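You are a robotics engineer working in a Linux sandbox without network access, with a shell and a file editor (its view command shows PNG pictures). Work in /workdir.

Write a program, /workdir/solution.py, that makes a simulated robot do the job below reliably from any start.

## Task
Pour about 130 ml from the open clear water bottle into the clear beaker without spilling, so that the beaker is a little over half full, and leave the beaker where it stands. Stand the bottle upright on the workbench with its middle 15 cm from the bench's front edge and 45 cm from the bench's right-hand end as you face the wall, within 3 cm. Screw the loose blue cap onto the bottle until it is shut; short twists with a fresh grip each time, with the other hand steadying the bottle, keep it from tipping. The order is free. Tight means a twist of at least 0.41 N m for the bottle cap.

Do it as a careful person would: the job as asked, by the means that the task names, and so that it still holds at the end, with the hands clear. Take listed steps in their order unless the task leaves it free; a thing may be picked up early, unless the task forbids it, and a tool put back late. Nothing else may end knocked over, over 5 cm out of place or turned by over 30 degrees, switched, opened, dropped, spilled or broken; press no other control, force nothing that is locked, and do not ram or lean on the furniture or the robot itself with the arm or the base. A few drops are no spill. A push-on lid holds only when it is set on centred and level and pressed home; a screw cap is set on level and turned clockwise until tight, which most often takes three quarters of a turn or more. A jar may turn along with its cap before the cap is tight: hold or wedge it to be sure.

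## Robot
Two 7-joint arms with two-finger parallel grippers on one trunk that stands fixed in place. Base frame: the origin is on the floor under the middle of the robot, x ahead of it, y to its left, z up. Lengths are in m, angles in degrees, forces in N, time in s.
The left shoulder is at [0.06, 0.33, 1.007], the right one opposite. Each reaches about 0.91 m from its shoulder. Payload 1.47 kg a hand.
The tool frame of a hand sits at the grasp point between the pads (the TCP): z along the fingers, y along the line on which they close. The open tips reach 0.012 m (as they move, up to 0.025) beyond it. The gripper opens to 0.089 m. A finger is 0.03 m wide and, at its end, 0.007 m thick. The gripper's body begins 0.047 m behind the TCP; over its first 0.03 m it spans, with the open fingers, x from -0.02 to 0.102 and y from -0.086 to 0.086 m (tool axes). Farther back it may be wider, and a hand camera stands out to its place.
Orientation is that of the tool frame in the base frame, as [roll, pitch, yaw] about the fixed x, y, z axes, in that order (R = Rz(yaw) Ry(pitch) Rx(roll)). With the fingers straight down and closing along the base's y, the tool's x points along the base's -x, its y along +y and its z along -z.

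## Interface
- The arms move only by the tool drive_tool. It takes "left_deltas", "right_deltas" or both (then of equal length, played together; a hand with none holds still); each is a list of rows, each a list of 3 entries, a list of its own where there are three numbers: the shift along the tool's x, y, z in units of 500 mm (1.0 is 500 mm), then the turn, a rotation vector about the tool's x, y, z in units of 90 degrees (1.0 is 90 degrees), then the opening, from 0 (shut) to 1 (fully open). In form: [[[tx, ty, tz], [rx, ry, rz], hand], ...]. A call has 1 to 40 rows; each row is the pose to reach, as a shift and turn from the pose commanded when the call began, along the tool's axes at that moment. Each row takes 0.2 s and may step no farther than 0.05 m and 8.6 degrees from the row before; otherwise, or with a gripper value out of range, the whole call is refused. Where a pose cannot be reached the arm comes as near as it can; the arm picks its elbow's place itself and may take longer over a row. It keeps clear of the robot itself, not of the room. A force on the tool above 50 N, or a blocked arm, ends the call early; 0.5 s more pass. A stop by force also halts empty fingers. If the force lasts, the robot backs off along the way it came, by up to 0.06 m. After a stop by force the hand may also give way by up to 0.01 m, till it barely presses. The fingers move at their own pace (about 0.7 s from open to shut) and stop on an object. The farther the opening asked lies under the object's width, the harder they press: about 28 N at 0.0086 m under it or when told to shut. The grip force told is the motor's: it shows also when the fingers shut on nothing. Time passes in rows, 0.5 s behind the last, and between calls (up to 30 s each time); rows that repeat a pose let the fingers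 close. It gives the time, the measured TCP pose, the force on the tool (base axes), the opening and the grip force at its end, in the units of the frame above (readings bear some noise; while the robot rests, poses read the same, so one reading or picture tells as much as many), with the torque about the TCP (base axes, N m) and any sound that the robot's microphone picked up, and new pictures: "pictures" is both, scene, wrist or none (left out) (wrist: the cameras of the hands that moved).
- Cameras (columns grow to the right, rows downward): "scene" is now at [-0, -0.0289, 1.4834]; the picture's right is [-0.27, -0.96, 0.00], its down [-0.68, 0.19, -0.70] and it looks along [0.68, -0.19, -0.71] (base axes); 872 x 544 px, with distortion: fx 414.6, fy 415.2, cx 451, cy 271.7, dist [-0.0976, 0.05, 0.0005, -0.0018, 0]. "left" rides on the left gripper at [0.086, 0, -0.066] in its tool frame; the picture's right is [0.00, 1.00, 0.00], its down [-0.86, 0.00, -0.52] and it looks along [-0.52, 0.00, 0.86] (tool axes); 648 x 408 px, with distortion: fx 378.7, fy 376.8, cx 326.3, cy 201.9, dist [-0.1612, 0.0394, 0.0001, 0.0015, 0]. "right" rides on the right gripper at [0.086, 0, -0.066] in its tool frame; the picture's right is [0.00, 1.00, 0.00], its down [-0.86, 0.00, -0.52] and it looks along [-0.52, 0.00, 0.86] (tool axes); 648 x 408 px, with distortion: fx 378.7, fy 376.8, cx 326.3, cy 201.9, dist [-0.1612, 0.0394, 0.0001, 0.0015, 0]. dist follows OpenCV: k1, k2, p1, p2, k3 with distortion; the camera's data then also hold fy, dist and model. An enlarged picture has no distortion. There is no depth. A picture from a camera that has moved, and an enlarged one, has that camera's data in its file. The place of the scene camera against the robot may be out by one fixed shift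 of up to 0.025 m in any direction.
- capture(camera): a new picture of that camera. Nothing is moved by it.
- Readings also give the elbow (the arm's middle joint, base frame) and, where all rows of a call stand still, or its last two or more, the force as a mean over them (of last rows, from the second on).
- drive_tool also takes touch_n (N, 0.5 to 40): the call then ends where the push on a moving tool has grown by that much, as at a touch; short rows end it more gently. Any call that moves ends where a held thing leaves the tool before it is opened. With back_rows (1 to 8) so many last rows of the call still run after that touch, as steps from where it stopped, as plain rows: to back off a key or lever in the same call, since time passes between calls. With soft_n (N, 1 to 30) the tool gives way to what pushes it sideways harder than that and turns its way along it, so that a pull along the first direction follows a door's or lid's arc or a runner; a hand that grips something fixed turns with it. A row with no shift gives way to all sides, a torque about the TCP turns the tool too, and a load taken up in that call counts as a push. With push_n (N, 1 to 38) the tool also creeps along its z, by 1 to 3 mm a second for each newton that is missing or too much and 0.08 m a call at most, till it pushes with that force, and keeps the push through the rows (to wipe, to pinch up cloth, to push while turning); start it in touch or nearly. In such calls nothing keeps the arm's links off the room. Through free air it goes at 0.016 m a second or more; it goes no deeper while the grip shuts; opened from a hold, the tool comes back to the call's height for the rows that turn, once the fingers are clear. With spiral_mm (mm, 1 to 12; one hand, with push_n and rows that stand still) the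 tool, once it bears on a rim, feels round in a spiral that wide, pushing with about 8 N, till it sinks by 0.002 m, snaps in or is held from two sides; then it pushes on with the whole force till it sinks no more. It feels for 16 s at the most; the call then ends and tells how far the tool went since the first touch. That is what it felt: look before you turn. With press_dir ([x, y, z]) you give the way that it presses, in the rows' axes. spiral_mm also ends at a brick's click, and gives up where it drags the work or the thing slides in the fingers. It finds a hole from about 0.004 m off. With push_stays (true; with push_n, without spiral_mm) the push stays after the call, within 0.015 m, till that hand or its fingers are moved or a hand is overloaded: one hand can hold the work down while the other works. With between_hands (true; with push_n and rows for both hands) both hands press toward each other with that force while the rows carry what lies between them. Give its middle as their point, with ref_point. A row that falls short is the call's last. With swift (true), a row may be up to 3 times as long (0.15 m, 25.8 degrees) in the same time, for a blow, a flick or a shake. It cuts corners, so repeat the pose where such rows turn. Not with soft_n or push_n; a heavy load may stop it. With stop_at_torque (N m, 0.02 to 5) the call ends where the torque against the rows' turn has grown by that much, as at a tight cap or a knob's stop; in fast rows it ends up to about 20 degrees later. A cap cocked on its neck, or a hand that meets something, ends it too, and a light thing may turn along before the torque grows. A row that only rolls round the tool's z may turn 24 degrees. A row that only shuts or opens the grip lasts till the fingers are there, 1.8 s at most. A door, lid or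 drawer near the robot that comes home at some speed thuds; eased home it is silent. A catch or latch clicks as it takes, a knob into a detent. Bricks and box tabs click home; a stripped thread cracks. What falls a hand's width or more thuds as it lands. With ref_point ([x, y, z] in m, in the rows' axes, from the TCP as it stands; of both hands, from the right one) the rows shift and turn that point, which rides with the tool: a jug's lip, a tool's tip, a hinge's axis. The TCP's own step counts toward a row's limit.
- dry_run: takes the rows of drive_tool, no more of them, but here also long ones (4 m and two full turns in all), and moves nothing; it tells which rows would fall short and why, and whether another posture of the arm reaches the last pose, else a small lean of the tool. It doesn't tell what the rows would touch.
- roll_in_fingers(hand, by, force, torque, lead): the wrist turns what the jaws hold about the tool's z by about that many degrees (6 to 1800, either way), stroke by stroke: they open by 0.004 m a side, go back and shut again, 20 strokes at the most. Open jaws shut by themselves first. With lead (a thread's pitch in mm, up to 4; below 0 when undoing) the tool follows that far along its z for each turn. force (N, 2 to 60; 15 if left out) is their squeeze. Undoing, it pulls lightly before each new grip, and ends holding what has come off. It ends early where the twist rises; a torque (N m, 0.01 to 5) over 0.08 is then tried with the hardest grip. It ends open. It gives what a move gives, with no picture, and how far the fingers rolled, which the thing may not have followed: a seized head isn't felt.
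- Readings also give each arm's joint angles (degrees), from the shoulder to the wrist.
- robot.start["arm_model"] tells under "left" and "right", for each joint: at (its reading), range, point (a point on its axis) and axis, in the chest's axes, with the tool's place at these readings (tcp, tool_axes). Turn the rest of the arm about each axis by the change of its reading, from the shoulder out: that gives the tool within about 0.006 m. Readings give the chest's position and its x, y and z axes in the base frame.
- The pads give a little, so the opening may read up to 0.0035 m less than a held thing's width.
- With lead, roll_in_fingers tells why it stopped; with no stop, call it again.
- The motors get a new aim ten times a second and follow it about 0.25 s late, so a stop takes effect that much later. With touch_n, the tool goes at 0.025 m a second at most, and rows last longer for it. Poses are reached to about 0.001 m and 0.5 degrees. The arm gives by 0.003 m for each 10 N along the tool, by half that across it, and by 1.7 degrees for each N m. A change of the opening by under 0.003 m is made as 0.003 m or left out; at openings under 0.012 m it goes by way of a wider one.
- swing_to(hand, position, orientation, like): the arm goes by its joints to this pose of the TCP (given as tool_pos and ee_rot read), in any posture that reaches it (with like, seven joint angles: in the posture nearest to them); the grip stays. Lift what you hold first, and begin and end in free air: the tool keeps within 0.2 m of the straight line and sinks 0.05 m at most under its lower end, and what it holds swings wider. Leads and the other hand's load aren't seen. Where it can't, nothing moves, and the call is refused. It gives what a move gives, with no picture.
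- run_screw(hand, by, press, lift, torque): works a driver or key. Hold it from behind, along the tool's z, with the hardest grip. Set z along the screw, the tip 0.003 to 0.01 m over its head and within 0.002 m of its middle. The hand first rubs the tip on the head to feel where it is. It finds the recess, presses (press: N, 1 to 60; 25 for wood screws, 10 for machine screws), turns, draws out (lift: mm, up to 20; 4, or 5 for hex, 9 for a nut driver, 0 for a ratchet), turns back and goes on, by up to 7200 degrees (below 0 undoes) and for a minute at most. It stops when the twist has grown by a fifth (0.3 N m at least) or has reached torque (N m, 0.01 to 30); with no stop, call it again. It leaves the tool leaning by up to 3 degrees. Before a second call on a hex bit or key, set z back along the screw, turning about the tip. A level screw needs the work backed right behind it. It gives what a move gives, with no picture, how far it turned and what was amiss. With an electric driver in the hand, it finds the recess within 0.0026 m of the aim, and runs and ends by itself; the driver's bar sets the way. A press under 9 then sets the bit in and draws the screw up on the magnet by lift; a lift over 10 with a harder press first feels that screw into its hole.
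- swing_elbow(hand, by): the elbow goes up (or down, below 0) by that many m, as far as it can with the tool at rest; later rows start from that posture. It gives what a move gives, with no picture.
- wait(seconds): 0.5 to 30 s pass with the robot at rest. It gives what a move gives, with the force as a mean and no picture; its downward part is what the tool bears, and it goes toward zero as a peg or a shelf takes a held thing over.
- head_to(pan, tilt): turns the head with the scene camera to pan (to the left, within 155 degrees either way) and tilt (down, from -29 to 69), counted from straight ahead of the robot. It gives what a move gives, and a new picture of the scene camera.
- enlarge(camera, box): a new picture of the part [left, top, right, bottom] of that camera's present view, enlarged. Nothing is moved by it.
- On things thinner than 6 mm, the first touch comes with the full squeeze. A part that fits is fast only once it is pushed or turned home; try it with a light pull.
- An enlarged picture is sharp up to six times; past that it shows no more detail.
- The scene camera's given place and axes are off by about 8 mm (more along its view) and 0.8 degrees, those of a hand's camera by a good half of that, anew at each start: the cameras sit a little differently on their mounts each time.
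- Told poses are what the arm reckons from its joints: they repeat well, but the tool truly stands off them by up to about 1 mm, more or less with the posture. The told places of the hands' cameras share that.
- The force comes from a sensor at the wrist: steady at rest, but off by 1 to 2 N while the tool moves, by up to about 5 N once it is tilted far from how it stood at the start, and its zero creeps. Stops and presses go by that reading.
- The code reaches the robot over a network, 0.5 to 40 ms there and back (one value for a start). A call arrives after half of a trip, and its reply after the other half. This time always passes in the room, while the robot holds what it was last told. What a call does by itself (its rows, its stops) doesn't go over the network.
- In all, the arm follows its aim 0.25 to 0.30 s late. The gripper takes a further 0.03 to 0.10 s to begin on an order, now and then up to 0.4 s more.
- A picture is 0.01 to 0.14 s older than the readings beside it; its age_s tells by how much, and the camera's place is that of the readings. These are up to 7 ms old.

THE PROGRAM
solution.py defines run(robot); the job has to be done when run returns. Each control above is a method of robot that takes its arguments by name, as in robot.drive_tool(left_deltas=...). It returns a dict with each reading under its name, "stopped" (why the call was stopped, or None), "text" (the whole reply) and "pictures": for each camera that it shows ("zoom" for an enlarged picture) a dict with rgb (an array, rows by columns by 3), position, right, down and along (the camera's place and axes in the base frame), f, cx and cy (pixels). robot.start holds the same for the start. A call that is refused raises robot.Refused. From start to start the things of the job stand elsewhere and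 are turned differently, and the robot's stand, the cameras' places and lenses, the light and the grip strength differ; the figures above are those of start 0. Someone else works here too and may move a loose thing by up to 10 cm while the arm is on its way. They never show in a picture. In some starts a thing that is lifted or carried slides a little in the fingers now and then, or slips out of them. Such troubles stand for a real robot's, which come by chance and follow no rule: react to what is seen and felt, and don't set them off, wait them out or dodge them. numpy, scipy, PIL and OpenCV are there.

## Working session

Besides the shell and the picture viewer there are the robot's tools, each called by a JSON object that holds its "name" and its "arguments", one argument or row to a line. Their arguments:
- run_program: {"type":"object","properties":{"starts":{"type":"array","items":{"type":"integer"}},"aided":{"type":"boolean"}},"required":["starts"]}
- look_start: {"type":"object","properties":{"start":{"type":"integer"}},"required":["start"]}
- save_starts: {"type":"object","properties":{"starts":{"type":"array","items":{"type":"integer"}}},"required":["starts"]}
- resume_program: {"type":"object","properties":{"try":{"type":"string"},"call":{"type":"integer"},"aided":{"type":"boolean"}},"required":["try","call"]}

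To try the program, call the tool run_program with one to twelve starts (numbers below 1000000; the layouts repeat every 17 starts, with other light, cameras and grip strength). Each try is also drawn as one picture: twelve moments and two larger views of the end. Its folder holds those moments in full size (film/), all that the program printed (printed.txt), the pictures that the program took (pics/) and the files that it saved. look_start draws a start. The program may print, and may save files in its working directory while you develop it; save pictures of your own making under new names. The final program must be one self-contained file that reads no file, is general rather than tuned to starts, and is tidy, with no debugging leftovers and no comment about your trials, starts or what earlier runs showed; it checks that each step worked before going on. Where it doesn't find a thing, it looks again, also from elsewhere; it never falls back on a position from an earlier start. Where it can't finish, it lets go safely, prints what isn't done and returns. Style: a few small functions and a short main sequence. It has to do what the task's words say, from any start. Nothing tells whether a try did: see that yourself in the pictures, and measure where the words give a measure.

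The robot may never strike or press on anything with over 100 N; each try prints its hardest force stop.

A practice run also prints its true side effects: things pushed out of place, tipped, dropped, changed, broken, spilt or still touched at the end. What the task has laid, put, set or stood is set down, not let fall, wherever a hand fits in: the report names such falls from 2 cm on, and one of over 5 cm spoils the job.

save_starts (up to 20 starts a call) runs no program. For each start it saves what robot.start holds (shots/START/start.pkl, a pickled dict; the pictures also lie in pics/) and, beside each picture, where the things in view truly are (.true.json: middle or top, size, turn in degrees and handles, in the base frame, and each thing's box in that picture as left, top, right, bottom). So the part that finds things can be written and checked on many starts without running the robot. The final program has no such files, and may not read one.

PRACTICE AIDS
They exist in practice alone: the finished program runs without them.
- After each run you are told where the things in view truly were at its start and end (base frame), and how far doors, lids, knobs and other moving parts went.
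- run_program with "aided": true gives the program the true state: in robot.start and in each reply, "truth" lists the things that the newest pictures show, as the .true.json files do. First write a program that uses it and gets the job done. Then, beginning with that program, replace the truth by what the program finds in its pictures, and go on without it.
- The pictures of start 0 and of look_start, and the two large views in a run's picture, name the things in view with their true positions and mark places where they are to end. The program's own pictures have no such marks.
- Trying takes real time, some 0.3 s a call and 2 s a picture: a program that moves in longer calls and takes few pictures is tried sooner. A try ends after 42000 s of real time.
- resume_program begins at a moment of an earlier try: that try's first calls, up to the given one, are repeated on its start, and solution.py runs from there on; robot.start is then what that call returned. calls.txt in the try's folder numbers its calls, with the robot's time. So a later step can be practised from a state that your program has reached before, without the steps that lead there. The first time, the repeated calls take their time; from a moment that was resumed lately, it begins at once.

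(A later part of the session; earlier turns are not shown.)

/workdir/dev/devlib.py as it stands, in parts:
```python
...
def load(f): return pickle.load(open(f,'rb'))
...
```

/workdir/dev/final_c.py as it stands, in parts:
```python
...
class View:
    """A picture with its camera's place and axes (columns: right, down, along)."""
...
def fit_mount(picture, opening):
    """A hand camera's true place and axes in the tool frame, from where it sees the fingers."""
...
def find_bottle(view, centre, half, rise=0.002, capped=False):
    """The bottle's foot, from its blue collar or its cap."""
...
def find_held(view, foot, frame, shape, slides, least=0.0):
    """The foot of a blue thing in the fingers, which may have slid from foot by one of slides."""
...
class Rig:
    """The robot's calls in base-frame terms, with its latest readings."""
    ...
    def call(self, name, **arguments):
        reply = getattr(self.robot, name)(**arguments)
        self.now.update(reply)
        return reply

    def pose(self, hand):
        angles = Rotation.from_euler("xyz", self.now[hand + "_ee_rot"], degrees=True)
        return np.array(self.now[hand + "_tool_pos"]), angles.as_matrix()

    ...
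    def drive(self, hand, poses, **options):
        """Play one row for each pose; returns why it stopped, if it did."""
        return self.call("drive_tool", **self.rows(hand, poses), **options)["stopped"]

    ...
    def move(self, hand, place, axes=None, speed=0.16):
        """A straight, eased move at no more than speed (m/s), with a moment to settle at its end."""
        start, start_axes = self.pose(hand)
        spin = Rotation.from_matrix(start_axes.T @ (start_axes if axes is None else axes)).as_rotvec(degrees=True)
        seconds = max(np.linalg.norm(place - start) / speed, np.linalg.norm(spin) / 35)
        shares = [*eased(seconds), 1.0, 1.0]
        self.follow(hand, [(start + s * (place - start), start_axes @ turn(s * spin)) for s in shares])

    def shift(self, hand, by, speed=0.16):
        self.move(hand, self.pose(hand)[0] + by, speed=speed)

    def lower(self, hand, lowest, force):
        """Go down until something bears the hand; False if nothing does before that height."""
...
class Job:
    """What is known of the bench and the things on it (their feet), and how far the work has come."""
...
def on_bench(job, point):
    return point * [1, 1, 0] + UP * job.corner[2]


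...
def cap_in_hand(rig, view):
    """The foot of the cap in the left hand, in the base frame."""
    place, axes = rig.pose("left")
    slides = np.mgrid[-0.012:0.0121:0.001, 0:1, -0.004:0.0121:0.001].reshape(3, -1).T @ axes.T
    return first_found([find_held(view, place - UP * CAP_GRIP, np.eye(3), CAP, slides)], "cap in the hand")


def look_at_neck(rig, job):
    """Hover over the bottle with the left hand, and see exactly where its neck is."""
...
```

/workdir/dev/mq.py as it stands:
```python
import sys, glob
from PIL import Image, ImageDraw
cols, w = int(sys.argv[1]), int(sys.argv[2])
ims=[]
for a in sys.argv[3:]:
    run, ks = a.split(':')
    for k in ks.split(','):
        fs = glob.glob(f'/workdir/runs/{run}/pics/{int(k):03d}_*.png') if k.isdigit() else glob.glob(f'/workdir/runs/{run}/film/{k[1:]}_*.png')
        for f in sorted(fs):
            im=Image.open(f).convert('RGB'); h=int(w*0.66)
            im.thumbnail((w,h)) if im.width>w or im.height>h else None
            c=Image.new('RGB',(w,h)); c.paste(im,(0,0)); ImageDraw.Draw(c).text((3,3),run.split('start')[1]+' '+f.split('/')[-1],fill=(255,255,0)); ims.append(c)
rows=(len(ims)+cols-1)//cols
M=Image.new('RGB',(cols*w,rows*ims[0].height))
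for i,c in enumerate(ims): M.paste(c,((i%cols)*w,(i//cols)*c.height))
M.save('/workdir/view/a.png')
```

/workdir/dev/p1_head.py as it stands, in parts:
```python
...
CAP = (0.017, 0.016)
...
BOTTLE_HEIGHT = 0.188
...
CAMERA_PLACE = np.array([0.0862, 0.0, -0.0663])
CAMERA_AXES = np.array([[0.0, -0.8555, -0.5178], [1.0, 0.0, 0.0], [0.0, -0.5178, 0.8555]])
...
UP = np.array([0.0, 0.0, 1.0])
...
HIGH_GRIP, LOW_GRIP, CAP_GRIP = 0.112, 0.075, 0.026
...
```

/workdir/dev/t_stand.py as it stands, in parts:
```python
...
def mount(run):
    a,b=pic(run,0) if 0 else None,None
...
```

View /workdir/runs/033_start31443/film.png

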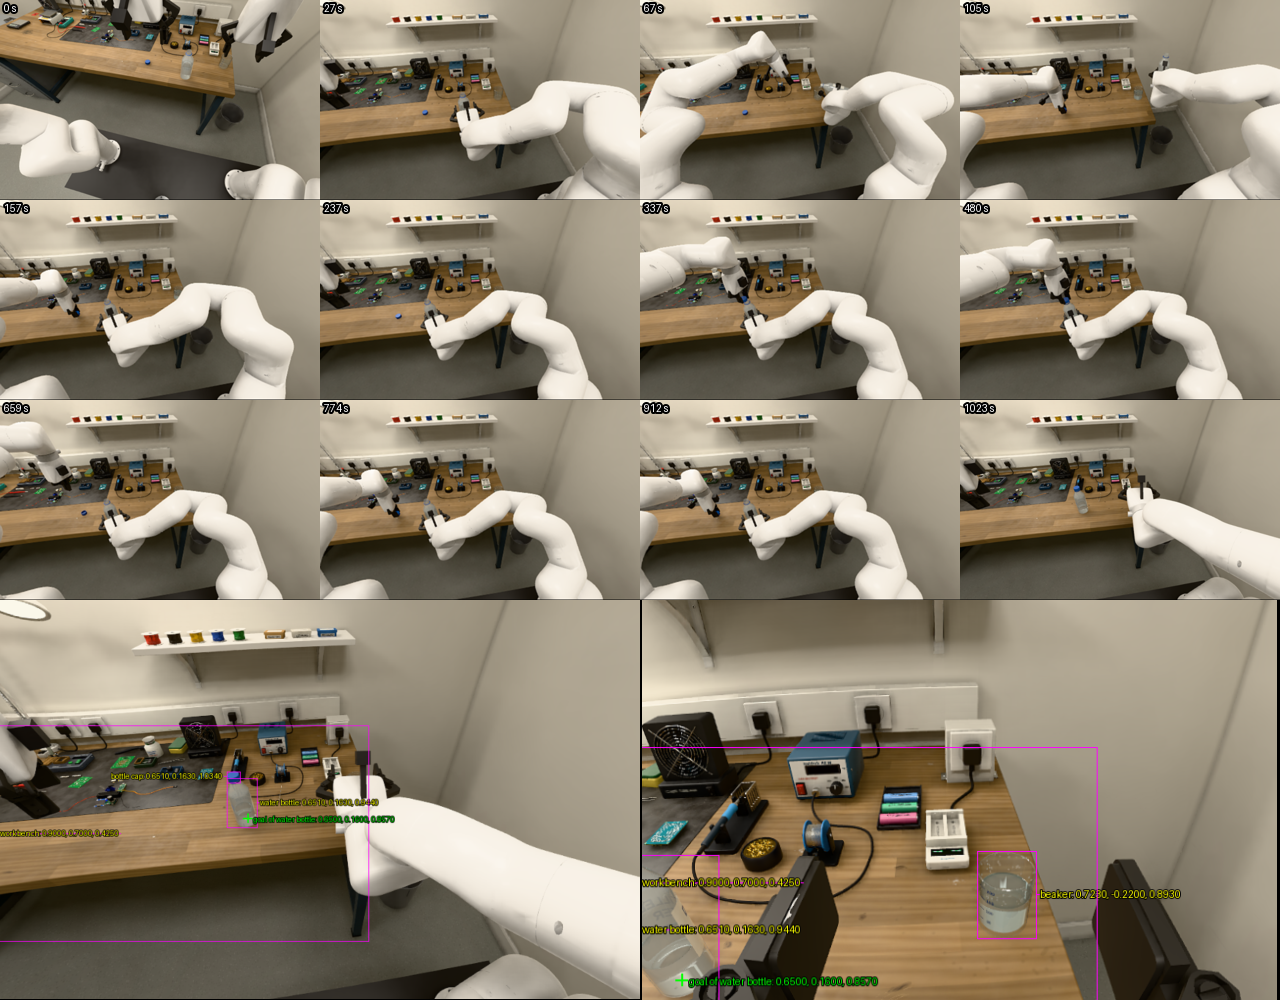

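View /workdir/runs/033_start31649/film.png

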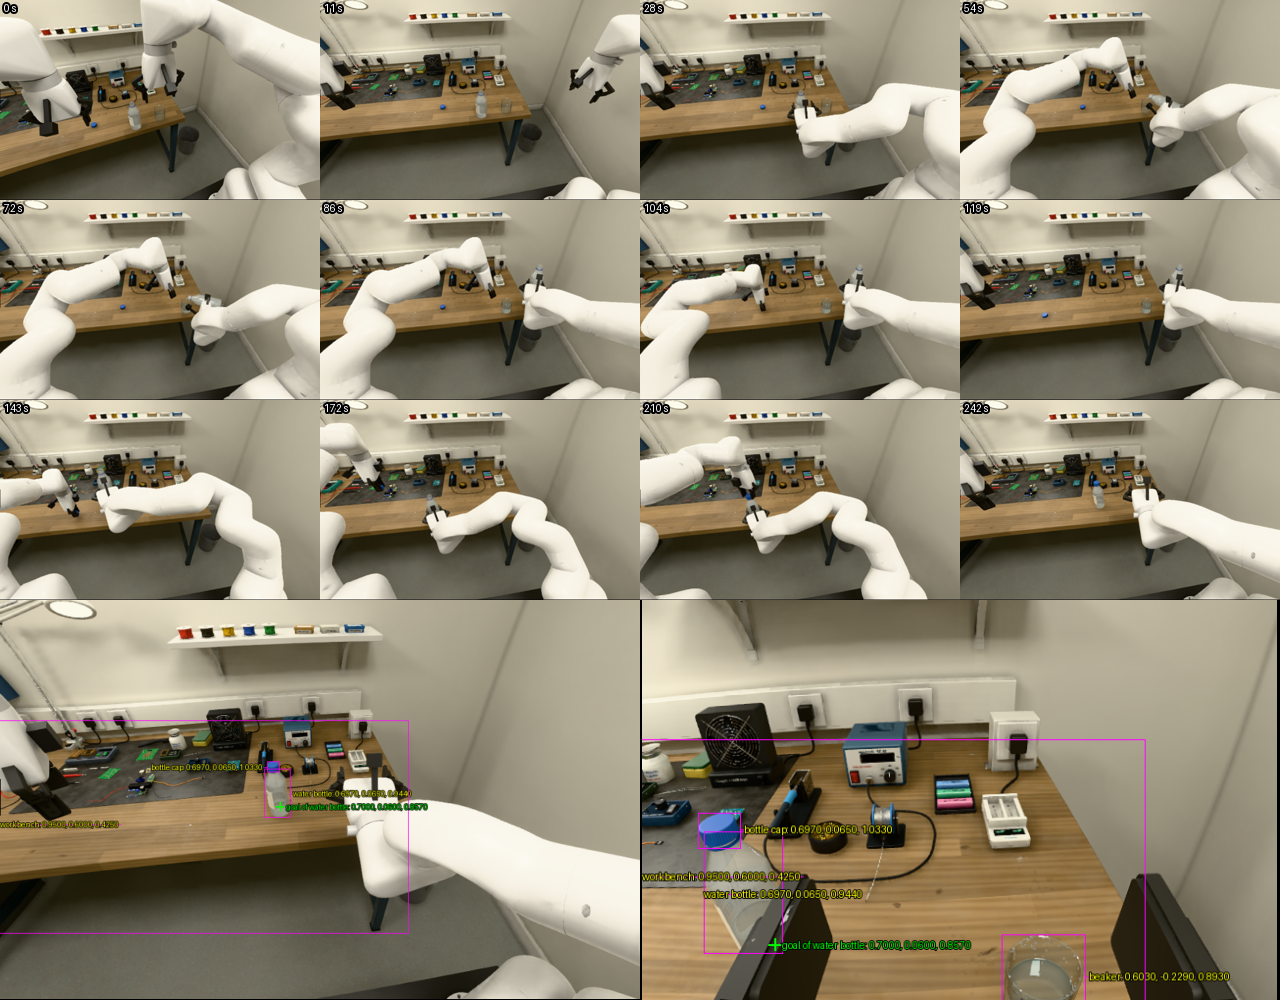

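```bash
cd /workdir; python dev/mq.py 3 640 033_start31443:4,154,161,225,232,376,527,534 033_start31546:4; cp view/a.png view/seat_31443.png; cat dev/mk.py dev/mkres.py; cat dev/hooks.py; cat dev/x_resume.py
```

```text
import sys,glob,pickle
from PIL import Image, ImageDraw
cols,w=int(sys.argv[1]),int(sys.argv[2]); ims=[]
for a in sys.argv[3:]:
    run,ks=a.split(':')
    for k in ks.split(','):
        f=glob.glob(f'/workdir/runs/{run}/{int(k):03d}_*.pkl')[0]
        im=Image.fromarray(pickle.load(open(f,'rb'))['rgb']); h=int(w*.7); im.thumbnail((w,h))
        c=Image.new('RGB',(w,h)); c.paste(im,(0,0)); ImageDraw.Draw(c).text((3,3),run.split('start')[1]+' '+f.split('/')[-1],fill=(255,255,0)); ims.append(c)
M=Image.new('RGB',(cols*w,(len(ims)+cols-1)//cols*ims[0].height))
for i,c in enumerate(ims): M.paste(c,((i%cols)*w,(i//cols)*c.height))
M.save('/workdir/view/a.png')
import sys,pickle,glob,subprocess
run,num,body=sys.argv[1:4]
f=glob.glob(f'/workdir/runs/{run}/{num}_*.pkl')[0]
d=pickle.load(open(f,'rb'))
s0=pickle.load(open(glob.glob(f'/workdir/runs/{run}/001_*.pkl')[0],'rb'))
sc=[g for g in sorted(glob.glob(f'/workdir/runs/{run}/*_scene_*.pkl'))][-1]
he=(s0['place']-pickle.load(open(sc,'rb'))['place']).tolist()
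blob=pickle.dumps(dict(job=d['job'],mount=d['mount']),protocol=2)
open('/tmp/x.py','w').write(open('x_resume.py').read()+f'\nBLOB={blob!r}\nHE={he!r}\n'+open(body).read())
subprocess.run(['sh','build.sh','/tmp/x.py'])
print(he)


# ---- development hooks
import pickle,sys
np.set_printoptions(precision=4,suppress=True,linewidth=200)
LOG=[]; DBG=[]
def L(*a):
    if not LOG: LOG.append(open('log.txt','w'))
    print(*a,file=LOG[0],flush=True)
def show(rig,tag,h):
    r=rig.now; L(tag,h,'t',r['time'],r[h+'_tool_pos'],'q',[round(x) for x in r[h+'_joint angles']],'F',r[h+'_ft_force'],'g',r[h+'_grip_width'],r['stopped'] or '')
_view=Rig.view; COUNT=[0]; JOB=[]
def view(self,camera,*a,**k):
    v=_view(self,camera,*a,**k); COUNT[0]+=1
    tag=getattr(self,'tag',None) or sys._getframe(1).f_code.co_name
    d=dict(v.__dict__); d['rgb']=v.rgb.astype(np.uint8); d['r']={k:x for k,x in self.now.items() if k not in('pictures','arm_model','text')}; d['args']=a; d['mount']=self.mount
    d['job']=dict(JOB[0].__dict__) if JOB else None
    pickle.dump(d,open(f'{COUNT[0]:03d}_{camera}_{tag}.pkl','wb')); return v
Rig.view=view
_ji=Job.__init__
def ji(self): _ji(self); JOB.append(self)
Job.__init__=ji
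_call=Rig.call; NC=[0]
def call(self,name,**k):
    r=_call(self,name,**k)
    if r.get('stopped'): L('   STOP',name,r['time'],r['stopped'][:170])
    if name=='roll_in_fingers': L('rolled',r.get('fingers rolled'),r.get('strokes'),r['stopped'])
    if k.get('spiral_mm'): L('spiral',[l for l in r['text'].split('\n') if 'first touch' in l])
    if r.get('sound') or 'heard' in r.get('text',''): L('   SOUND',r.get('sound'))
    return r
Rig.call=call
def _fmt(x):
    if isinstance(x,np.ndarray): return str(np.round(x*1000,1)) if x.ndim==1 else '..'
    if isinstance(x,tuple): return '('+' '.join(_fmt(y) for y in x)+')'
    if isinstance(x,float): return '%.3f'%x
    return str(x)
def _wrap(n,hand):
    f=globals()[n]
    def g(*a,**k):
        try: r=f(*a,**k)
        except Exception as e: L(n,'RAISED',repr(e)[:200]); raise
        extra=''
        if n=='check_hold': extra=_fmt(a[1].ring)+' tilt %.1f'%np.degrees(np.arccos(np.clip(a[0].pose('right')[1][2,0],-1,1)))
        if n!='find_held':
            d=' '.join('%.3f'%x for x in (DBG[-3:] if n=='read_beaker' else sorted(DBG)[::-1][:2])); DBG.clear()
            if hand: w=a[0].now; extra+=' t%.1f %s q%s g%.4f'%(w['time'],_fmt(np.array(w[hand+'_tool_pos'])),[round(x) for x in w[hand+'_joint angles']],w[hand+'_grip_width'])
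            L('#%d'%COUNT[0],n,_fmt(r),d,extra)
        return r
    globals()[n]=g
for n,h in dict(find_corner=0,find_bottle=0,find_beaker=0,find_cap=0,fit_mount=0,take_bottle='right',check_hold='right',carry='right',set_down='right',watch_beaker='left',beaker_stands=0,regrip='right',take_cap='left',grip_cap='left',release_cap='left',seat_cap='left',screw_cap='left',read_beaker=0,cap_in_hand='left').items():
    if n in globals(): _wrap(n,h)
def _logged(n):
    f=globals()[n]
    def g(rig,job):
        try: return f(rig,job)
        except Exception as e: L('ATTEMPT FAILED',n,repr(e)); raise
    g.__name__=n; globals()[n]=g
for n in ('survey','pour','cap_bottle','stand_bottle'): _logged(n)
_rl=read_level
def read_level(rig,job,before):
    r=_rl(rig,job,before); L('pour tilt %.2f level'%np.degrees(np.arccos(np.clip(rig.pose('right')[1][2,0],-1,1))),r,'poured %.1f'%job.poured); return r
_run=run
def run(robot):
    _rig=[]; _ri=Rig.__init__
    def ri(self,r): _ri(self,r); _rig.append(self)
    Rig.__init__=ri
    _run(robot)
    rig,job=_rig[0],JOB[0]
    if job.beaker is not None:
        if 1:
          with suppress(Exception): rig.move('right',np.array([.45,-.15,1.2])); rig.swing=None; robot.swing_to(hand='right',position=[.38,-.52,1.15],orientation=[180,0,110])
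        rig.tag='end'; rig.view('scene',job.beaker+UP*.04,0.06)
        L('goal',job.place(.15,.45),'time',rig.now['time'])

# ---- resume helper
def resumed(robot, pkl, head_error):
    import pickle as pk
    robot.start.setdefault('pictures',{})
    rig, job = Rig(robot), Job()
    d=pk.loads(pkl)
    job.__dict__.update(d['job']); rig.mount=d['mount']; rig.head_error=np.array(head_error)
    for c in ('scene','left','right'):
        rig.lenses[c]=rig.call('capture',camera=c)['pictures'][c]
    return rig, job
```

View /workdir/view/levels_033.png

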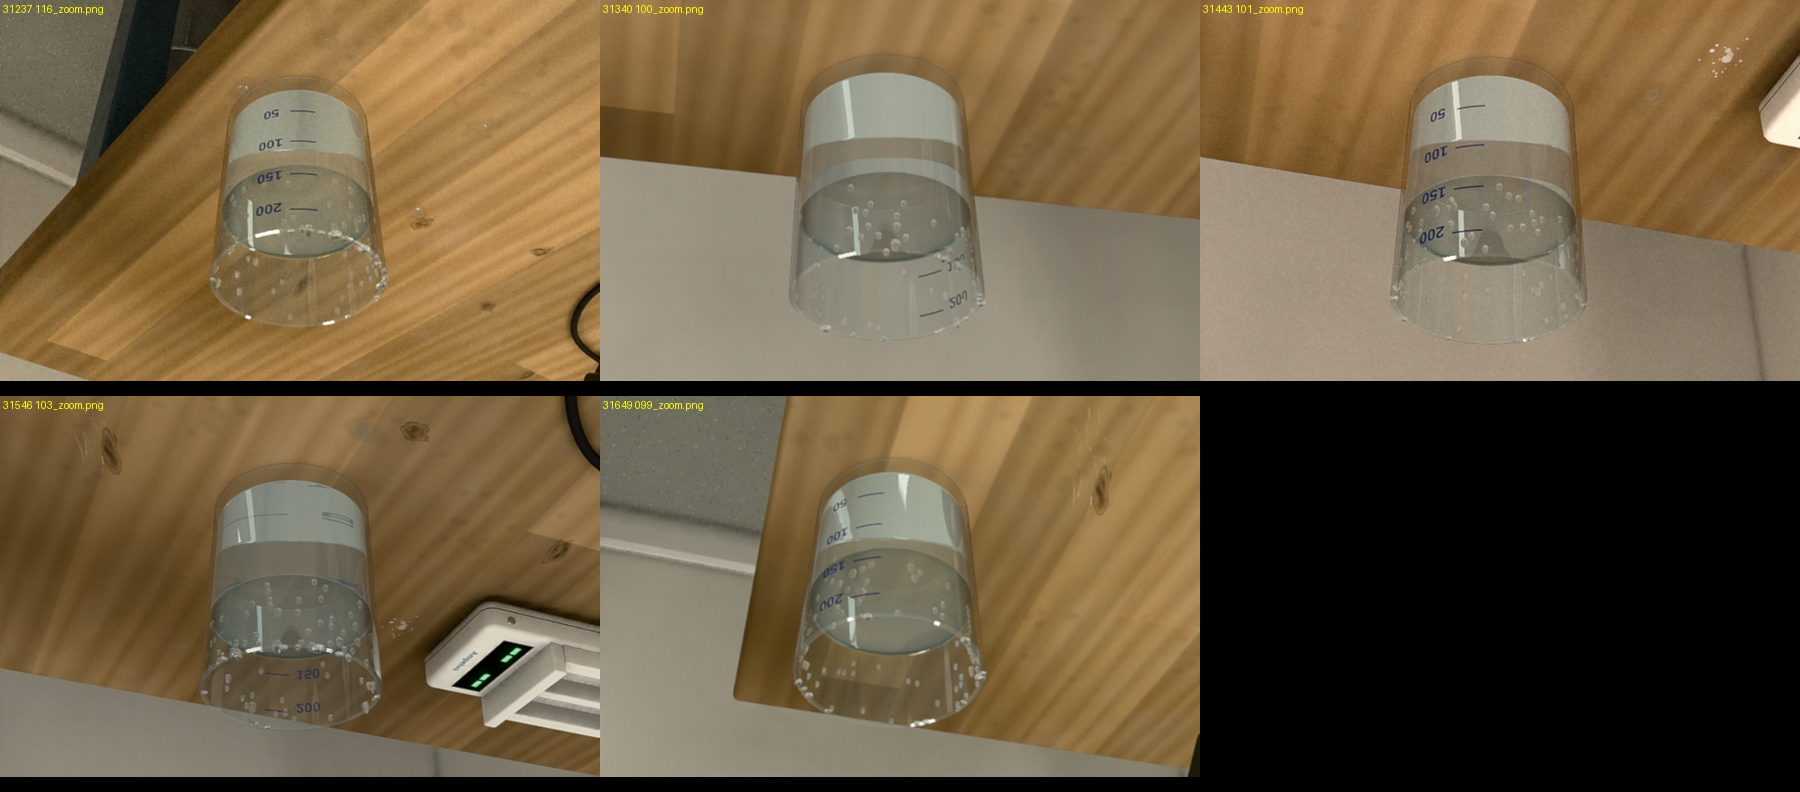

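View /workdir/view/seat_31443.png

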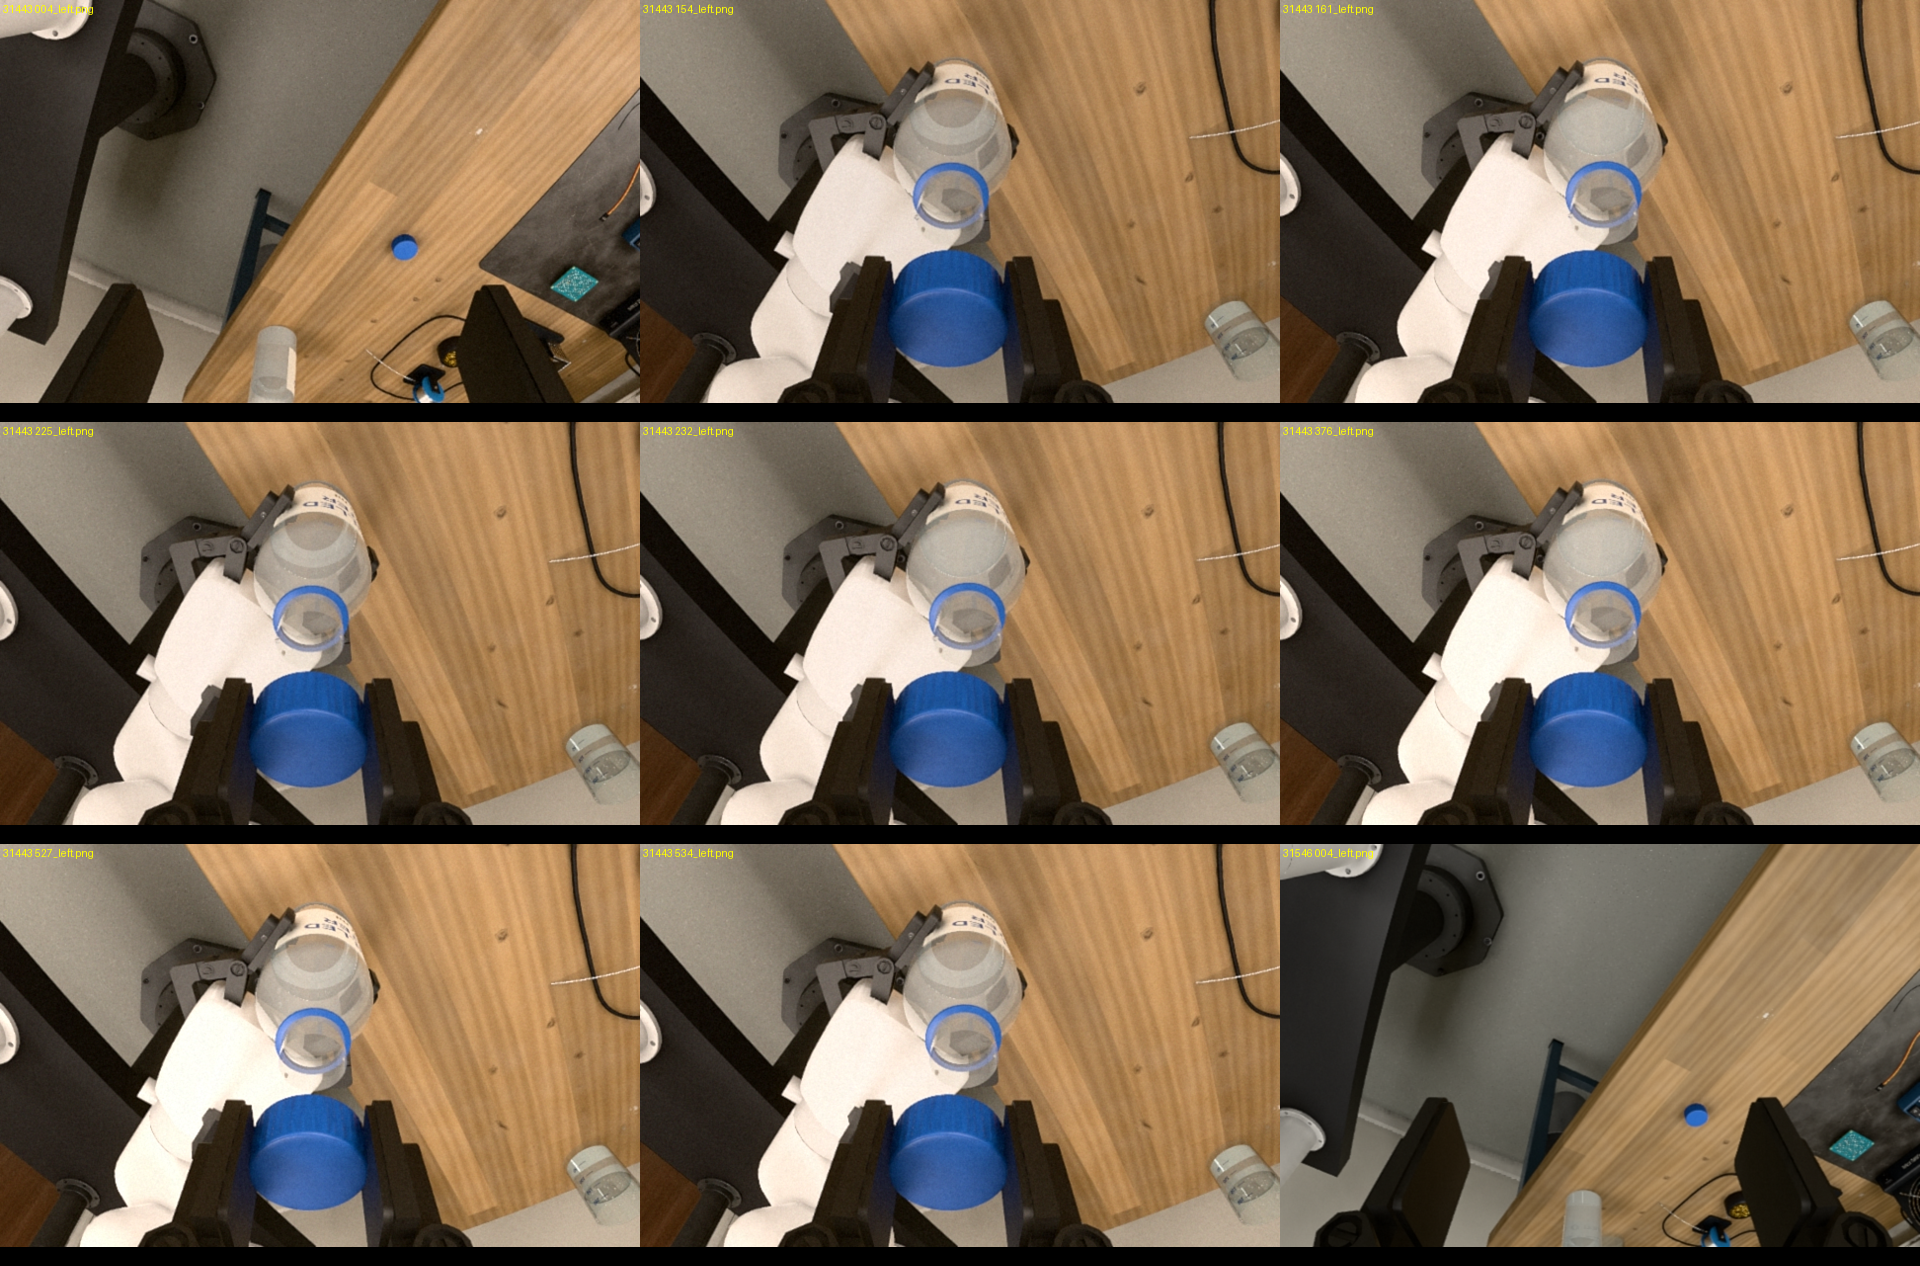

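```bash
cd /workdir; cat dev/build.sh dev/devlib.py; cat runs/033_start31443/pics/154_left.json; echo; cat runs/033_start31443/pics/004_left.json; cat dev/t_mount.py; for r in runs/03[23]_*; do echo $r $(awk '{d=$2-p; p=$2; if (d>7.5 && $4=="drive_tool" && $1>110) printf "%s:%.0f ", $1, d}' $r/calls.txt); done
```

```text
cd /workdir/dev; cat p1_head.py p2_vision.py p3_find.py p4_rig.py p5_job.py p6_cap.py hooks.py $1 > ../solution.py
import sys,glob,pickle,os,time
src=''.join(open(f).read() for f in sorted(glob.glob('/workdir/dev/p[0-9]_*.py')))
exec(compile(src,'sol','exec'))
DBG=[]
np.set_printoptions(precision=2,suppress=True,linewidth=220)
def load(f): return pickle.load(open(f,'rb'))
def toolpose(r,h): return np.array(r[h+'_tool_pos']),Rotation.from_euler('xyz',r[h+'_ee_rot'],degrees=True).as_matrix()
def handview(c,h,mount):
    p,_=toolpose(c['r'],h); R=np.c_[c['right'],c['down'],c['along']]@CAMERA_AXES.T
    return View(c,p+R@mount[0],R@mount[1])
def plain(c): return View(c,np.array(c['position']),np.c_[c['right'],c['down'],c['along']])
def draw(view,pts,im=None,col=(0,255,0)):
    im=view.rgb[:,:,::-1].astype(np.uint8).copy() if im is None else im
    for u in view.project(pts).reshape(-1,2): cv2.circle(im,tuple(np.round(u*4).astype(int)),3,col,-1,cv2.LINE_AA,2)
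    return im
def save(ims,cols,name='a',W=None):
    if W: ims=[cv2.resize(i,(W,W*5//8),interpolation=cv2.INTER_AREA) for i in ims]
    ims=list(ims)
    while len(ims)%cols: ims.append(ims[0]*0)
    cv2.imwrite(f'/workdir/view/{name}.png',np.vstack([np.hstack(ims[i:i+cols]) for i in range(0,len(ims),cols)]))
def loadview(f):
    d=load(f); v=View.__new__(View); v.__dict__.update(d); v.rgb=v.rgb.astype(np.float32); return v
{"position": [0.594, 0.2764, 1.1705], "right": [0.8679, -0.4967, 0.0021], "down": [-0.4264, -0.743, 0.516], "along": [-0.2548, -0.4488, -0.8565], "f": 378.7, "cx": 326.3, "cy": 201.9, "fy": 376.8, "dist": [-0.1612, 0.0394, 0.0001, 0.0015, 0], "model": "radial", "age_s": 0.124}
{"position": [0.3783, 0.4957, 1.2663], "right": [0.8683, 0.496, 0.0007], "down": [0.4242, -0.7432, 0.5173], "along": [0.2572, -0.4489, -0.8558], "f": 378.7, "cx": 326.3, "cy": 201.9, "fy": 376.8, "dist": [-0.1612, 0.0394, 0.0001, 0.0015, 0], "model": "radial", "age_s": 0.125}from devlib import *
ims=[]
for d,cap in ((21,[.74,.28,.85]),(25,[.69,.28,.85]),(29,[.69,.18,.85])):
  for h in('left','right'):
    P=[load(f) for f in sorted(glob.glob(f'/workdir/runs/005_start{d}/*_{h}cal*.pkl'))]
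    for c in P[:3]:
        t=time.time(); m=fit_mount(c,c['r'][h+'_grip_width']); print(d,h,(m[0]-CAMERA_PLACE)*1000,Rotation.from_matrix(m[1]@CAMERA_AXES.T).as_rotvec(degrees=True),m[2],round(time.time()-t,2))
    c=dict(P[0]); c['rgb']=np.percentile([p['rgb'] for p in P],70,0); m=fit_mount(c,0.0887); print('  all',(m[0]-CAMERA_PLACE)*1000,Rotation.from_matrix(m[1]@CAMERA_AXES.T).as_rotvec(degrees=True),m[2])
    if h=='left':
        ims.append(cv2.resize(draw(View(c,m[0],m[1]),finger_outline(0.0887/2)[0])[250:],None,fx=1.8,fy=1.8))
        for c in P[1:]:
            v=handview(c,h,m); cap=np.array(cap)
            if not v.shows(v.project(cap),20): continue
            ch,sh=fit_outline(v,v.blueness(),lambda x:cylinder_outline(v.place,cap+x,*CAP),np.array([.01,.01,.01]),(10,5,3,2),0.08)
            print('    cap',c['r']['left_tool_pos'],c['r']['left_ee_rot'][1:],ch*1000,round(sh,2),'toldcam-tool',(c['position']-handview(c,h,(CAMERA_PLACE,CAMERA_AXES)).place)*1000)
save(ims,1)
runs/032_start30001
runs/032_start30104
runs/032_start30207 119:18
runs/032_start30310
runs/032_start30413
runs/032_start30516 119:9 139:18
runs/032_start30619
runs/032_start30722
runs/032_start30825
runs/032_start30928
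runs/032_start31031
runs/032_start31134
runs/033_start31237
runs/033_start31340
runs/033_start31443 116:8 134:8 140:8 196:8 203:17 210:17 260:11 266:8 272:17 322:10 328:12 334:17 416:8 422:8 428:8 479:17 486:9
runs/033_start31546
runs/033_start31649 119:8
```

```bash
cd /workdir/dev; cat > t_seat.py <<'E'
from devlib import *
import json
from PIL import Image
def pic(run,n):
    f=glob.glob(f'/workdir/runs/{run}/pics/{n:03d}_left.png')[0]
    d=json.load(open(f[:-3]+'json')); d['rgb']=np.array(Image.open(f).convert('RGB')); return d
def mount_of(run):
    a,b=pic(run,0),pic(run,4)
    return fit_mount(dict(b,rgb=np.maximum(a['rgb'],b['rgb'])),0.0887)
def view_of(c,m):
    R=np.c_[c['right'],c['down'],c['along']]@CAMERA_AXES.T
    R=Rotation.from_matrix(R).as_matrix()
    p=np.array(c['position'])-R@np.array([0.086,0,-0.066])
    return View(c,p+R@m[0],R@m[1]),p,R
if __name__=='__main__':
  for d in sorted(glob.glob('/workdir/runs/03[23]_*')):
    run=d.split('/')[-1]; m=mount_of(run)
    print(run,'mount',(m[0]-CAMERA_PLACE)*1000,Rotation.from_matrix(m[1]@CAMERA_AXES.T).as_rotvec(degrees=True),round(m[2],2))
    for f in sorted(glob.glob(d+'/pics/*_left.json'))[2:]:
        n=int(f.split('/')[-1][:3]); c=pic(run,n)
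        if c['position'][2]<1.15: continue
        v,p,R=view_of(c,m)
        bz=p[2]-BOTTLE_HEIGHT-CAP_GRIP-0.04
        slides=np.mgrid[-0.012:0.0121:0.001,0:1,-0.004:0.0121:0.001].reshape(3,-1).T@R.T
        cap=find_held(v,p-UP*CAP_GRIP,np.eye(3),CAP,slides)
        if cap is None: continue
        foot=find_bottle(v,np.array([p[0],p[1],bz]),0.02,0.001)
        free=find_bottle(v,np.array([p[0],p[1],bz]),0.02,0.01)
        print('   ',n,'bench %.4f'%bz,'hold',R.T@(cap-p)*1000,'neck',None if foot is None else R.T@(foot-[p[0],p[1],bz])*1000,'free',None if free is None else R.T@(free-[p[0],p[1],bz])*1000)
E
python t_seat.py
```

```text
032_start30001 mount [-0.99  5.04 -0.34] [-0.13 -0.02 -0.11] 0.73
    136 bench 0.8514 hold [-1.04 -0.31 27.76] neck [-2.49 -1.15  3.2 ] free [-3.12 -1.22  4.46]
032_start30104 mount [-0.53 -2.64  3.82] [-0.08  0.03  0.15] 0.87
    200 bench 0.8500 hold [-0.78  0.2  29.05] neck [-3.29  0.18  2.84] free [-3.93  0.18  4.1 ]
032_start30207 mount [ 5.68  3.53 -4.37] [ 0.12  0.   -0.24] 0.88
    136 bench 0.8509 hold [-1.11 -0.14 29.42] neck [-1.65 -0.63  3.1 ] free [-2.43 -0.71  4.6 ]
032_start30310 mount [ 5.84 -1.21 -0.49] [-0.47  0.05  0.4 ] 0.8
    135 bench 0.8508 hold [-1.21  0.02 28.92] neck [-3.62 -0.58  2.97] free [-4.25 -0.58  4.14]
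032_start30413 mount [-5.82  1.86  8.69] [-0.01 -0.06 -0.13] 0.76
    139 bench 0.8512 hold [-0.98 -0.22 28.45] neck [-1.56 -1.43  3.32] free [-2.15 -1.48  4.57]
032_start30516 mount [-2.64 -3.28 -1.39] [ 0.09 -0.07  0.21] 0.77
    157 bench 0.8509 hold [-0.88  0.27 26.49] neck [-2.89 -0.21  3.02] free [-3.79 -0.16  4.92]
032_start30619 mount [-3.22  0.2   1.1 ] [-0.   -0.07 -0.07] 0.82
    135 bench 0.8511 hold [-1.17 -0.13 28.2 ] neck [-1.79 -0.55  3.04] free [-2.39 -0.59  4.36]
032_start30722 mount [ 1.62 -0.31 -3.8 ] [-0.09  0.08  0.08] 0.97
    137 bench 0.8508 hold [-1.59  0.02 30.18] neck [-2.89  0.34  3.68] free [-3.85  0.32  5.65]
032_start30825 mount [-2.18 -1.91 -3.13] [ 0.21 -0.05 -0.  ] 0.94
    141 bench 0.8509 hold [-0.82  0.16 29.75] neck [-4.5  -0.29  2.75] free [-5.32 -0.33  4.53]
032_start30928 mount [-3.04  2.15  4.19] [ 0.13 -0.07 -0.43] 0.86
    151 bench 0.8508 hold [-1.37 -0.06 28.78] neck [-3.1  -1.24  3.44] free [-4.1  -1.26  5.51]
032_start31031 mount [ 1.78 -3.14 -1.44] [ 0.35  0.01 -0.29] 0.9
    139 bench 0.8511 hold [-1.23  0.14 28.92] neck [-2.23 -0.18  3.34] free [-2.86 -0.17  4.52]
032_start31134 mount [-8.68 -1.5   8.15] [ 0.   -0.11 -0.03] 0.63
    137 bench 0.8509 hold [-0.91 -0.   28.82] neck [-1.61 -0.32  2.86] free [-2.   -0.32  3.68]
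033_start31237 mount [5.09 3.22 3.19] [-0.21 -0.03  0.18] 0.89
    152 bench 0.8507 hold [-1.23 -0.19 29.09] neck [-3.32 -0.8   2.95] free [-3.94 -0.85  4.1 ]
033_start31340 mount [-2.38 -5.14 -1.38] [ 0.35  0.01 -0.14] 0.85
    137 bench 0.8506 hold [-0.96  0.32 29.07] neck [-1.73 -1.08  3.07] free [-2.33 -1.07  4.3 ]
033_start31443 mount [-3.88  3.65  8.37] [-0.2   0.01 -0.11] 0.72
    154 bench 0.8503 hold [-3.62 -0.21 27.38] neck [-3.02 -0.75  2.19] free [-3.38 -0.79  2.9 ]
    161 bench 0.8508 hold [-3.55 -0.22 27.25] neck [-2.63  4.56  2.46] free [-3.05  4.56  3.29]
    168 bench 0.8510 hold [-3.5  -0.23 27.37] neck [-4.31  5.35  2.58] free [-4.76  5.37  3.42]
    225 bench 0.8506 hold [-4.   -0.22 28.19] neck [-3.43 -1.05  2.44] free [-3.83 -1.08  3.19]
    232 bench 0.8507 hold [-3.9  -0.22 28.14] neck [-2.15  6.15  1.98] free [-2.47  6.16  2.6 ]
    240 bench 0.8509 hold [-3.9  -0.21 28.11] neck [-2.44  4.37  2.36] free [-2.81  4.36  3.1 ]
    296 bench 0.8505 hold [-3.96 -0.23 28.17] neck [-3.77 -1.15  2.34] free [-4.18 -1.19  3.13]
    302 bench 0.8506 hold [-3.9  -0.19 27.94] neck [-3.55  3.34  2.17] free [-3.91  3.33  2.87]
    309 bench 0.8503 hold [-4.05 -0.27 27.83] neck [-0.91  4.2   1.51] free [-1.2   4.2   2.09]
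    362 bench 0.8511 hold [-3.89 -0.2  28.24] neck [-3.42 -0.79  2.8 ] free [-3.86 -0.82  3.63]
    369 bench 0.8506 hold [-3.84 -0.23 28.19] neck [-4.32  3.48  2.43] free [-4.72  3.47  3.21]
    376 bench 0.8514 hold [-4.3  -0.19 28.41] neck [-1.71  4.36  2.53] free [-2.19  4.34  3.48]
    462 bench 0.8507 hold [-4.23 -0.21 27.99] neck [-3.34 -1.    2.38] free [-3.74 -1.04  3.16]
    468 bench 0.8503 hold [-4.23 -0.21 27.98] neck [-3.06  4.58  1.88] free [-3.43  4.56  2.63]
    475 bench 0.8502 hold [-4.11 -0.25 27.95] neck [-3.24  4.27  2.23] free [-3.58  4.26  2.87]
    527 bench 0.8507 hold [-4.22 -0.25 28.  ] neck [-3.79  0.13  2.36] free [-4.17  0.1   3.1 ]
    534 bench 0.8504 hold [-4.12 -0.3  27.85] neck [-2.04  4.65  2.14] free [-2.4   4.64  2.86]
    547 bench 0.8504 hold [-2.33  2.72 64.65] neck [-2.36  2.9   0.32] free [-2.97  2.89  1.67]
033_start31546 mount [-2.17  0.22 -6.17] [-0.06 -0.13  0.02] 0.98
    139 bench 0.8515 hold [-0.8  -0.12 28.88] neck [-1.63 -0.61  3.34] free [-2.34 -0.64  4.9 ]
033_start31649 mount [-3.34  5.5  -2.2 ] [-0.26 -0.02  0.04] 0.82
    156 bench 0.8509 hold [-1.02 -0.24 27.93] neck [-2.55  0.21  3.12] free [-3.26  0.17  4.68]
```

```bash
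cd /workdir/dev; python - <<'E'
from t_seat import *
import pprint
m=mount_of('033_start31443')
body='''

def truth(r):
    return {t.get('name'): (t.get('middle'), t.get('tilt')) for t in (r.get('truth') or []) if 'bottle' in t.get('name','')}
def run(robot):
    robot.start.setdefault('pictures',{})
    rig, job = Rig(robot), Job()
    rig.mount['left']=(np.array(%r),np.array(%r))
    job.corner=np.array([0.5,-0.29,0.851])
    def say(tag,pic=True):
        r=rig.now
        print(tag, 'pos',r['left_tool_pos'],'rot',r['left_ee_rot'],'F',r['left_ft_force'],'T',r['left_wrist_torque'],'g',r['left_grip_width'],'R',r['right_tool_pos'],r['right_ft_force'],r['stopped'])
        if pic:
            q=rig.call('capture',camera='left'); print('     ',[t for t in q.get('truth',[]) if 'bottle' in str(t)[:60]])
    job.bottle=on_bench(job,rig.pose('left')[0])
    for k in range(2):
        view = look_at_neck(rig, job)
        hold = rig.pose("left")[0] - cap_in_hand(rig, view)
        say('hover'); print('bottle',job.bottle,'hold',hold)
        mouth = job.bottle + hold + UP * BOTTLE_HEIGHT
        print('mouth',mouth)
        rig.move("left", mouth + UP * 0.006, speed=0.04); say('over')
        rig.lower("left", mouth[2] - 0.016, 3); say('lowered')
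        rig.drive("left", [rig.pose("left")] * 3, push_n=5, spiral_mm=3); print(rig.now['text'][:600]); say('spiral')
        rig.shift("left", UP * 0.02, 0.04); say('up',0)
''' % (m[0].tolist(), m[1].tolist())
open('../solution.py','w').write(open('final_c.py').read()+body)
E
cat ../runs/033_start31443/calls.txt | sed -n 128,137p
```

```text
128 161.3 s drive_tool
129 167.2 s drive_tool
130 171.6 s drive_tool
131 171.7 s capture
132 174.3 s drive_tool
133 175.3 s drive_tool
134 183.1 s drive_tool
135 184.9 s drive_tool
136 186.2 s drive_tool
137 186.3 s capture
```

{"name": "resume_program", "arguments": {
  "try": "033_start31443",
  "call": 130,
  "aided": true
}}

```text
start 31443: the program crashed; ended at 173 s after 2 calls; force stops 0; side effects: water bottle is still touched; picture: runs/034_start31443/film.png
truly, at the start (base frame, m): water bottle middle [0.577, 0.016, 0.944], turned 70.0 degrees; beaker middle [0.723, -0.22, 0.893], turned -139.0 degrees; workbench middle [0.9, 0.7, 0.425], turned -90.0 degrees
truly, at the end (base frame, m): water bottle middle [0.551, 0.201, 0.944], turned 95.0 degrees; beaker middle [0.723, -0.22, 0.893], turned -139.0 degrees; workbench middle [0.9, 0.7, 0.425], turned -90.0 degrees; brass tip cleaner middle [0.86, 0.14, 0.863], turned -90.0 degrees; solder wire middle [0.838, 0.048, 0.876]; iron cord middle [0.852, 0.068, 0.857]; solder spool middle [0.87, 0.045, 0.888], turned to -0.0 degrees (shut 0.0, open 360.0); solder reel stand middle [0.87, 0.045, 0.874], turned -90.0 degrees; soldering iron middle [0.929, 0.225, 0.891], turned 0.0 degrees; bottle cap middle [0.858, -0.049, 0.868], turned 144.0 degrees; header board middle [0.93, 0.355, 0.858], turned -90.0 degrees; iron rest middle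 [0.957, 0.225, 0.876], turned -90.0 degrees
truly, parts that move: solder spool turns from 0 (shut) to 360 (open) degrees: -0 at the start, -0 to -0 on the way, -0 at the end; temperature dial turns from -100 (shut) to 100 (open) degrees: 0 at the start, 0 to 0 on the way, 0 at the end; servo tester switch turns from -12 (shut) to 12 (open) degrees: -12 at the start, -12 to -12 on the way, -12 at the end; encoder knob turns from 0 (shut) to 360 (open) degrees: 0 at the start, 0 to 0 on the way, 0 at the end; servo tester dial turns from -90 (shut) to 90 (open) degrees: 0 at the start, 0 to 0 on the way, 0 at the end
Traceback (most recent call last):
  File "solution.py", line 1217, in run
    hold = rig.pose("left")[0] - cap_in_hand(rig, view)
                                 ~~~~~~~~~~~^^^^^^^^^^^
  File "solution.py", line 1057, in cap_in_hand
    return first_found([find_held(view, place - UP * CAP_GRIP, np.eye(3), CAP, slides)], "cap in the hand")
  File "solution.py", line 598, in first_found
    raise Failed(f"the {name} was not found")
<run_path>.Failed: the cap in the hand was not found
```

```bash
cd /workdir; sed -i 's|^    job.corner=np.array(\[0.5,-0.29,0.851\])|    job.corner=np.array([0.5,-0.29,0.851]); rig.opening={"left":0.0,"right":0.0}|' solution.py; tail -28 solution.py | cut -c1-170; cp solution.py dev/x_seat_probe.py; md5sum dev/final_c.py
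```

```text
            print(f"Stopped, as {reason}. Not done: {', '.join(name for _, name in steps[done:])}.")
            return
    print(f"Done: about {job.poured:.0f} ml poured, the cap tight and the bottle at its place.")


def truth(r):
    return {t.get('name'): (t.get('middle'), t.get('tilt')) for t in (r.get('truth') or []) if 'bottle' in t.get('name','')}
def run(robot):
    robot.start.setdefault('pictures',{})
    rig, job = Rig(robot), Job()
    rig.mount['left']=(np.array([0.08232452048414439, 0.003651216888570378, -0.05792978245056312]),np.array([[0.0018785839683442783, -0.8556252333212772, -0.5175896260904
    job.corner=np.array([0.5,-0.29,0.851]); rig.opening={"left":0.0,"right":0.0}
    def say(tag,pic=True):
        r=rig.now
        print(tag, 'pos',r['left_tool_pos'],'rot',r['left_ee_rot'],'F',r['left_ft_force'],'T',r['left_wrist_torque'],'g',r['left_grip_width'],'R',r['right_tool_pos'],r['r
        if pic:
            q=rig.call('capture',camera='left'); print('     ',[t for t in q.get('truth',[]) if 'bottle' in str(t)[:60]])
    job.bottle=on_bench(job,rig.pose('left')[0])
    for k in range(2):
        view = look_at_neck(rig, job)
        hold = rig.pose("left")[0] - cap_in_hand(rig, view)
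        say('hover'); print('bottle',job.bottle,'hold',hold)
        mouth = job.bottle + hold + UP * BOTTLE_HEIGHT
        print('mouth',mouth)
        rig.move("left", mouth + UP * 0.006, speed=0.04); say('over')
        rig.lower("left", mouth[2] - 0.016, 3); say('lowered')
        rig.drive("left", [rig.pose("left")] * 3, push_n=5, spiral_mm=3); print(rig.now['text'][:600]); say('spiral')
        rig.shift("left", UP * 0.02, 0.04); say('up',0)
0966de19f73c1069dc4ae066272f9b2f  dev/final_c.py
```

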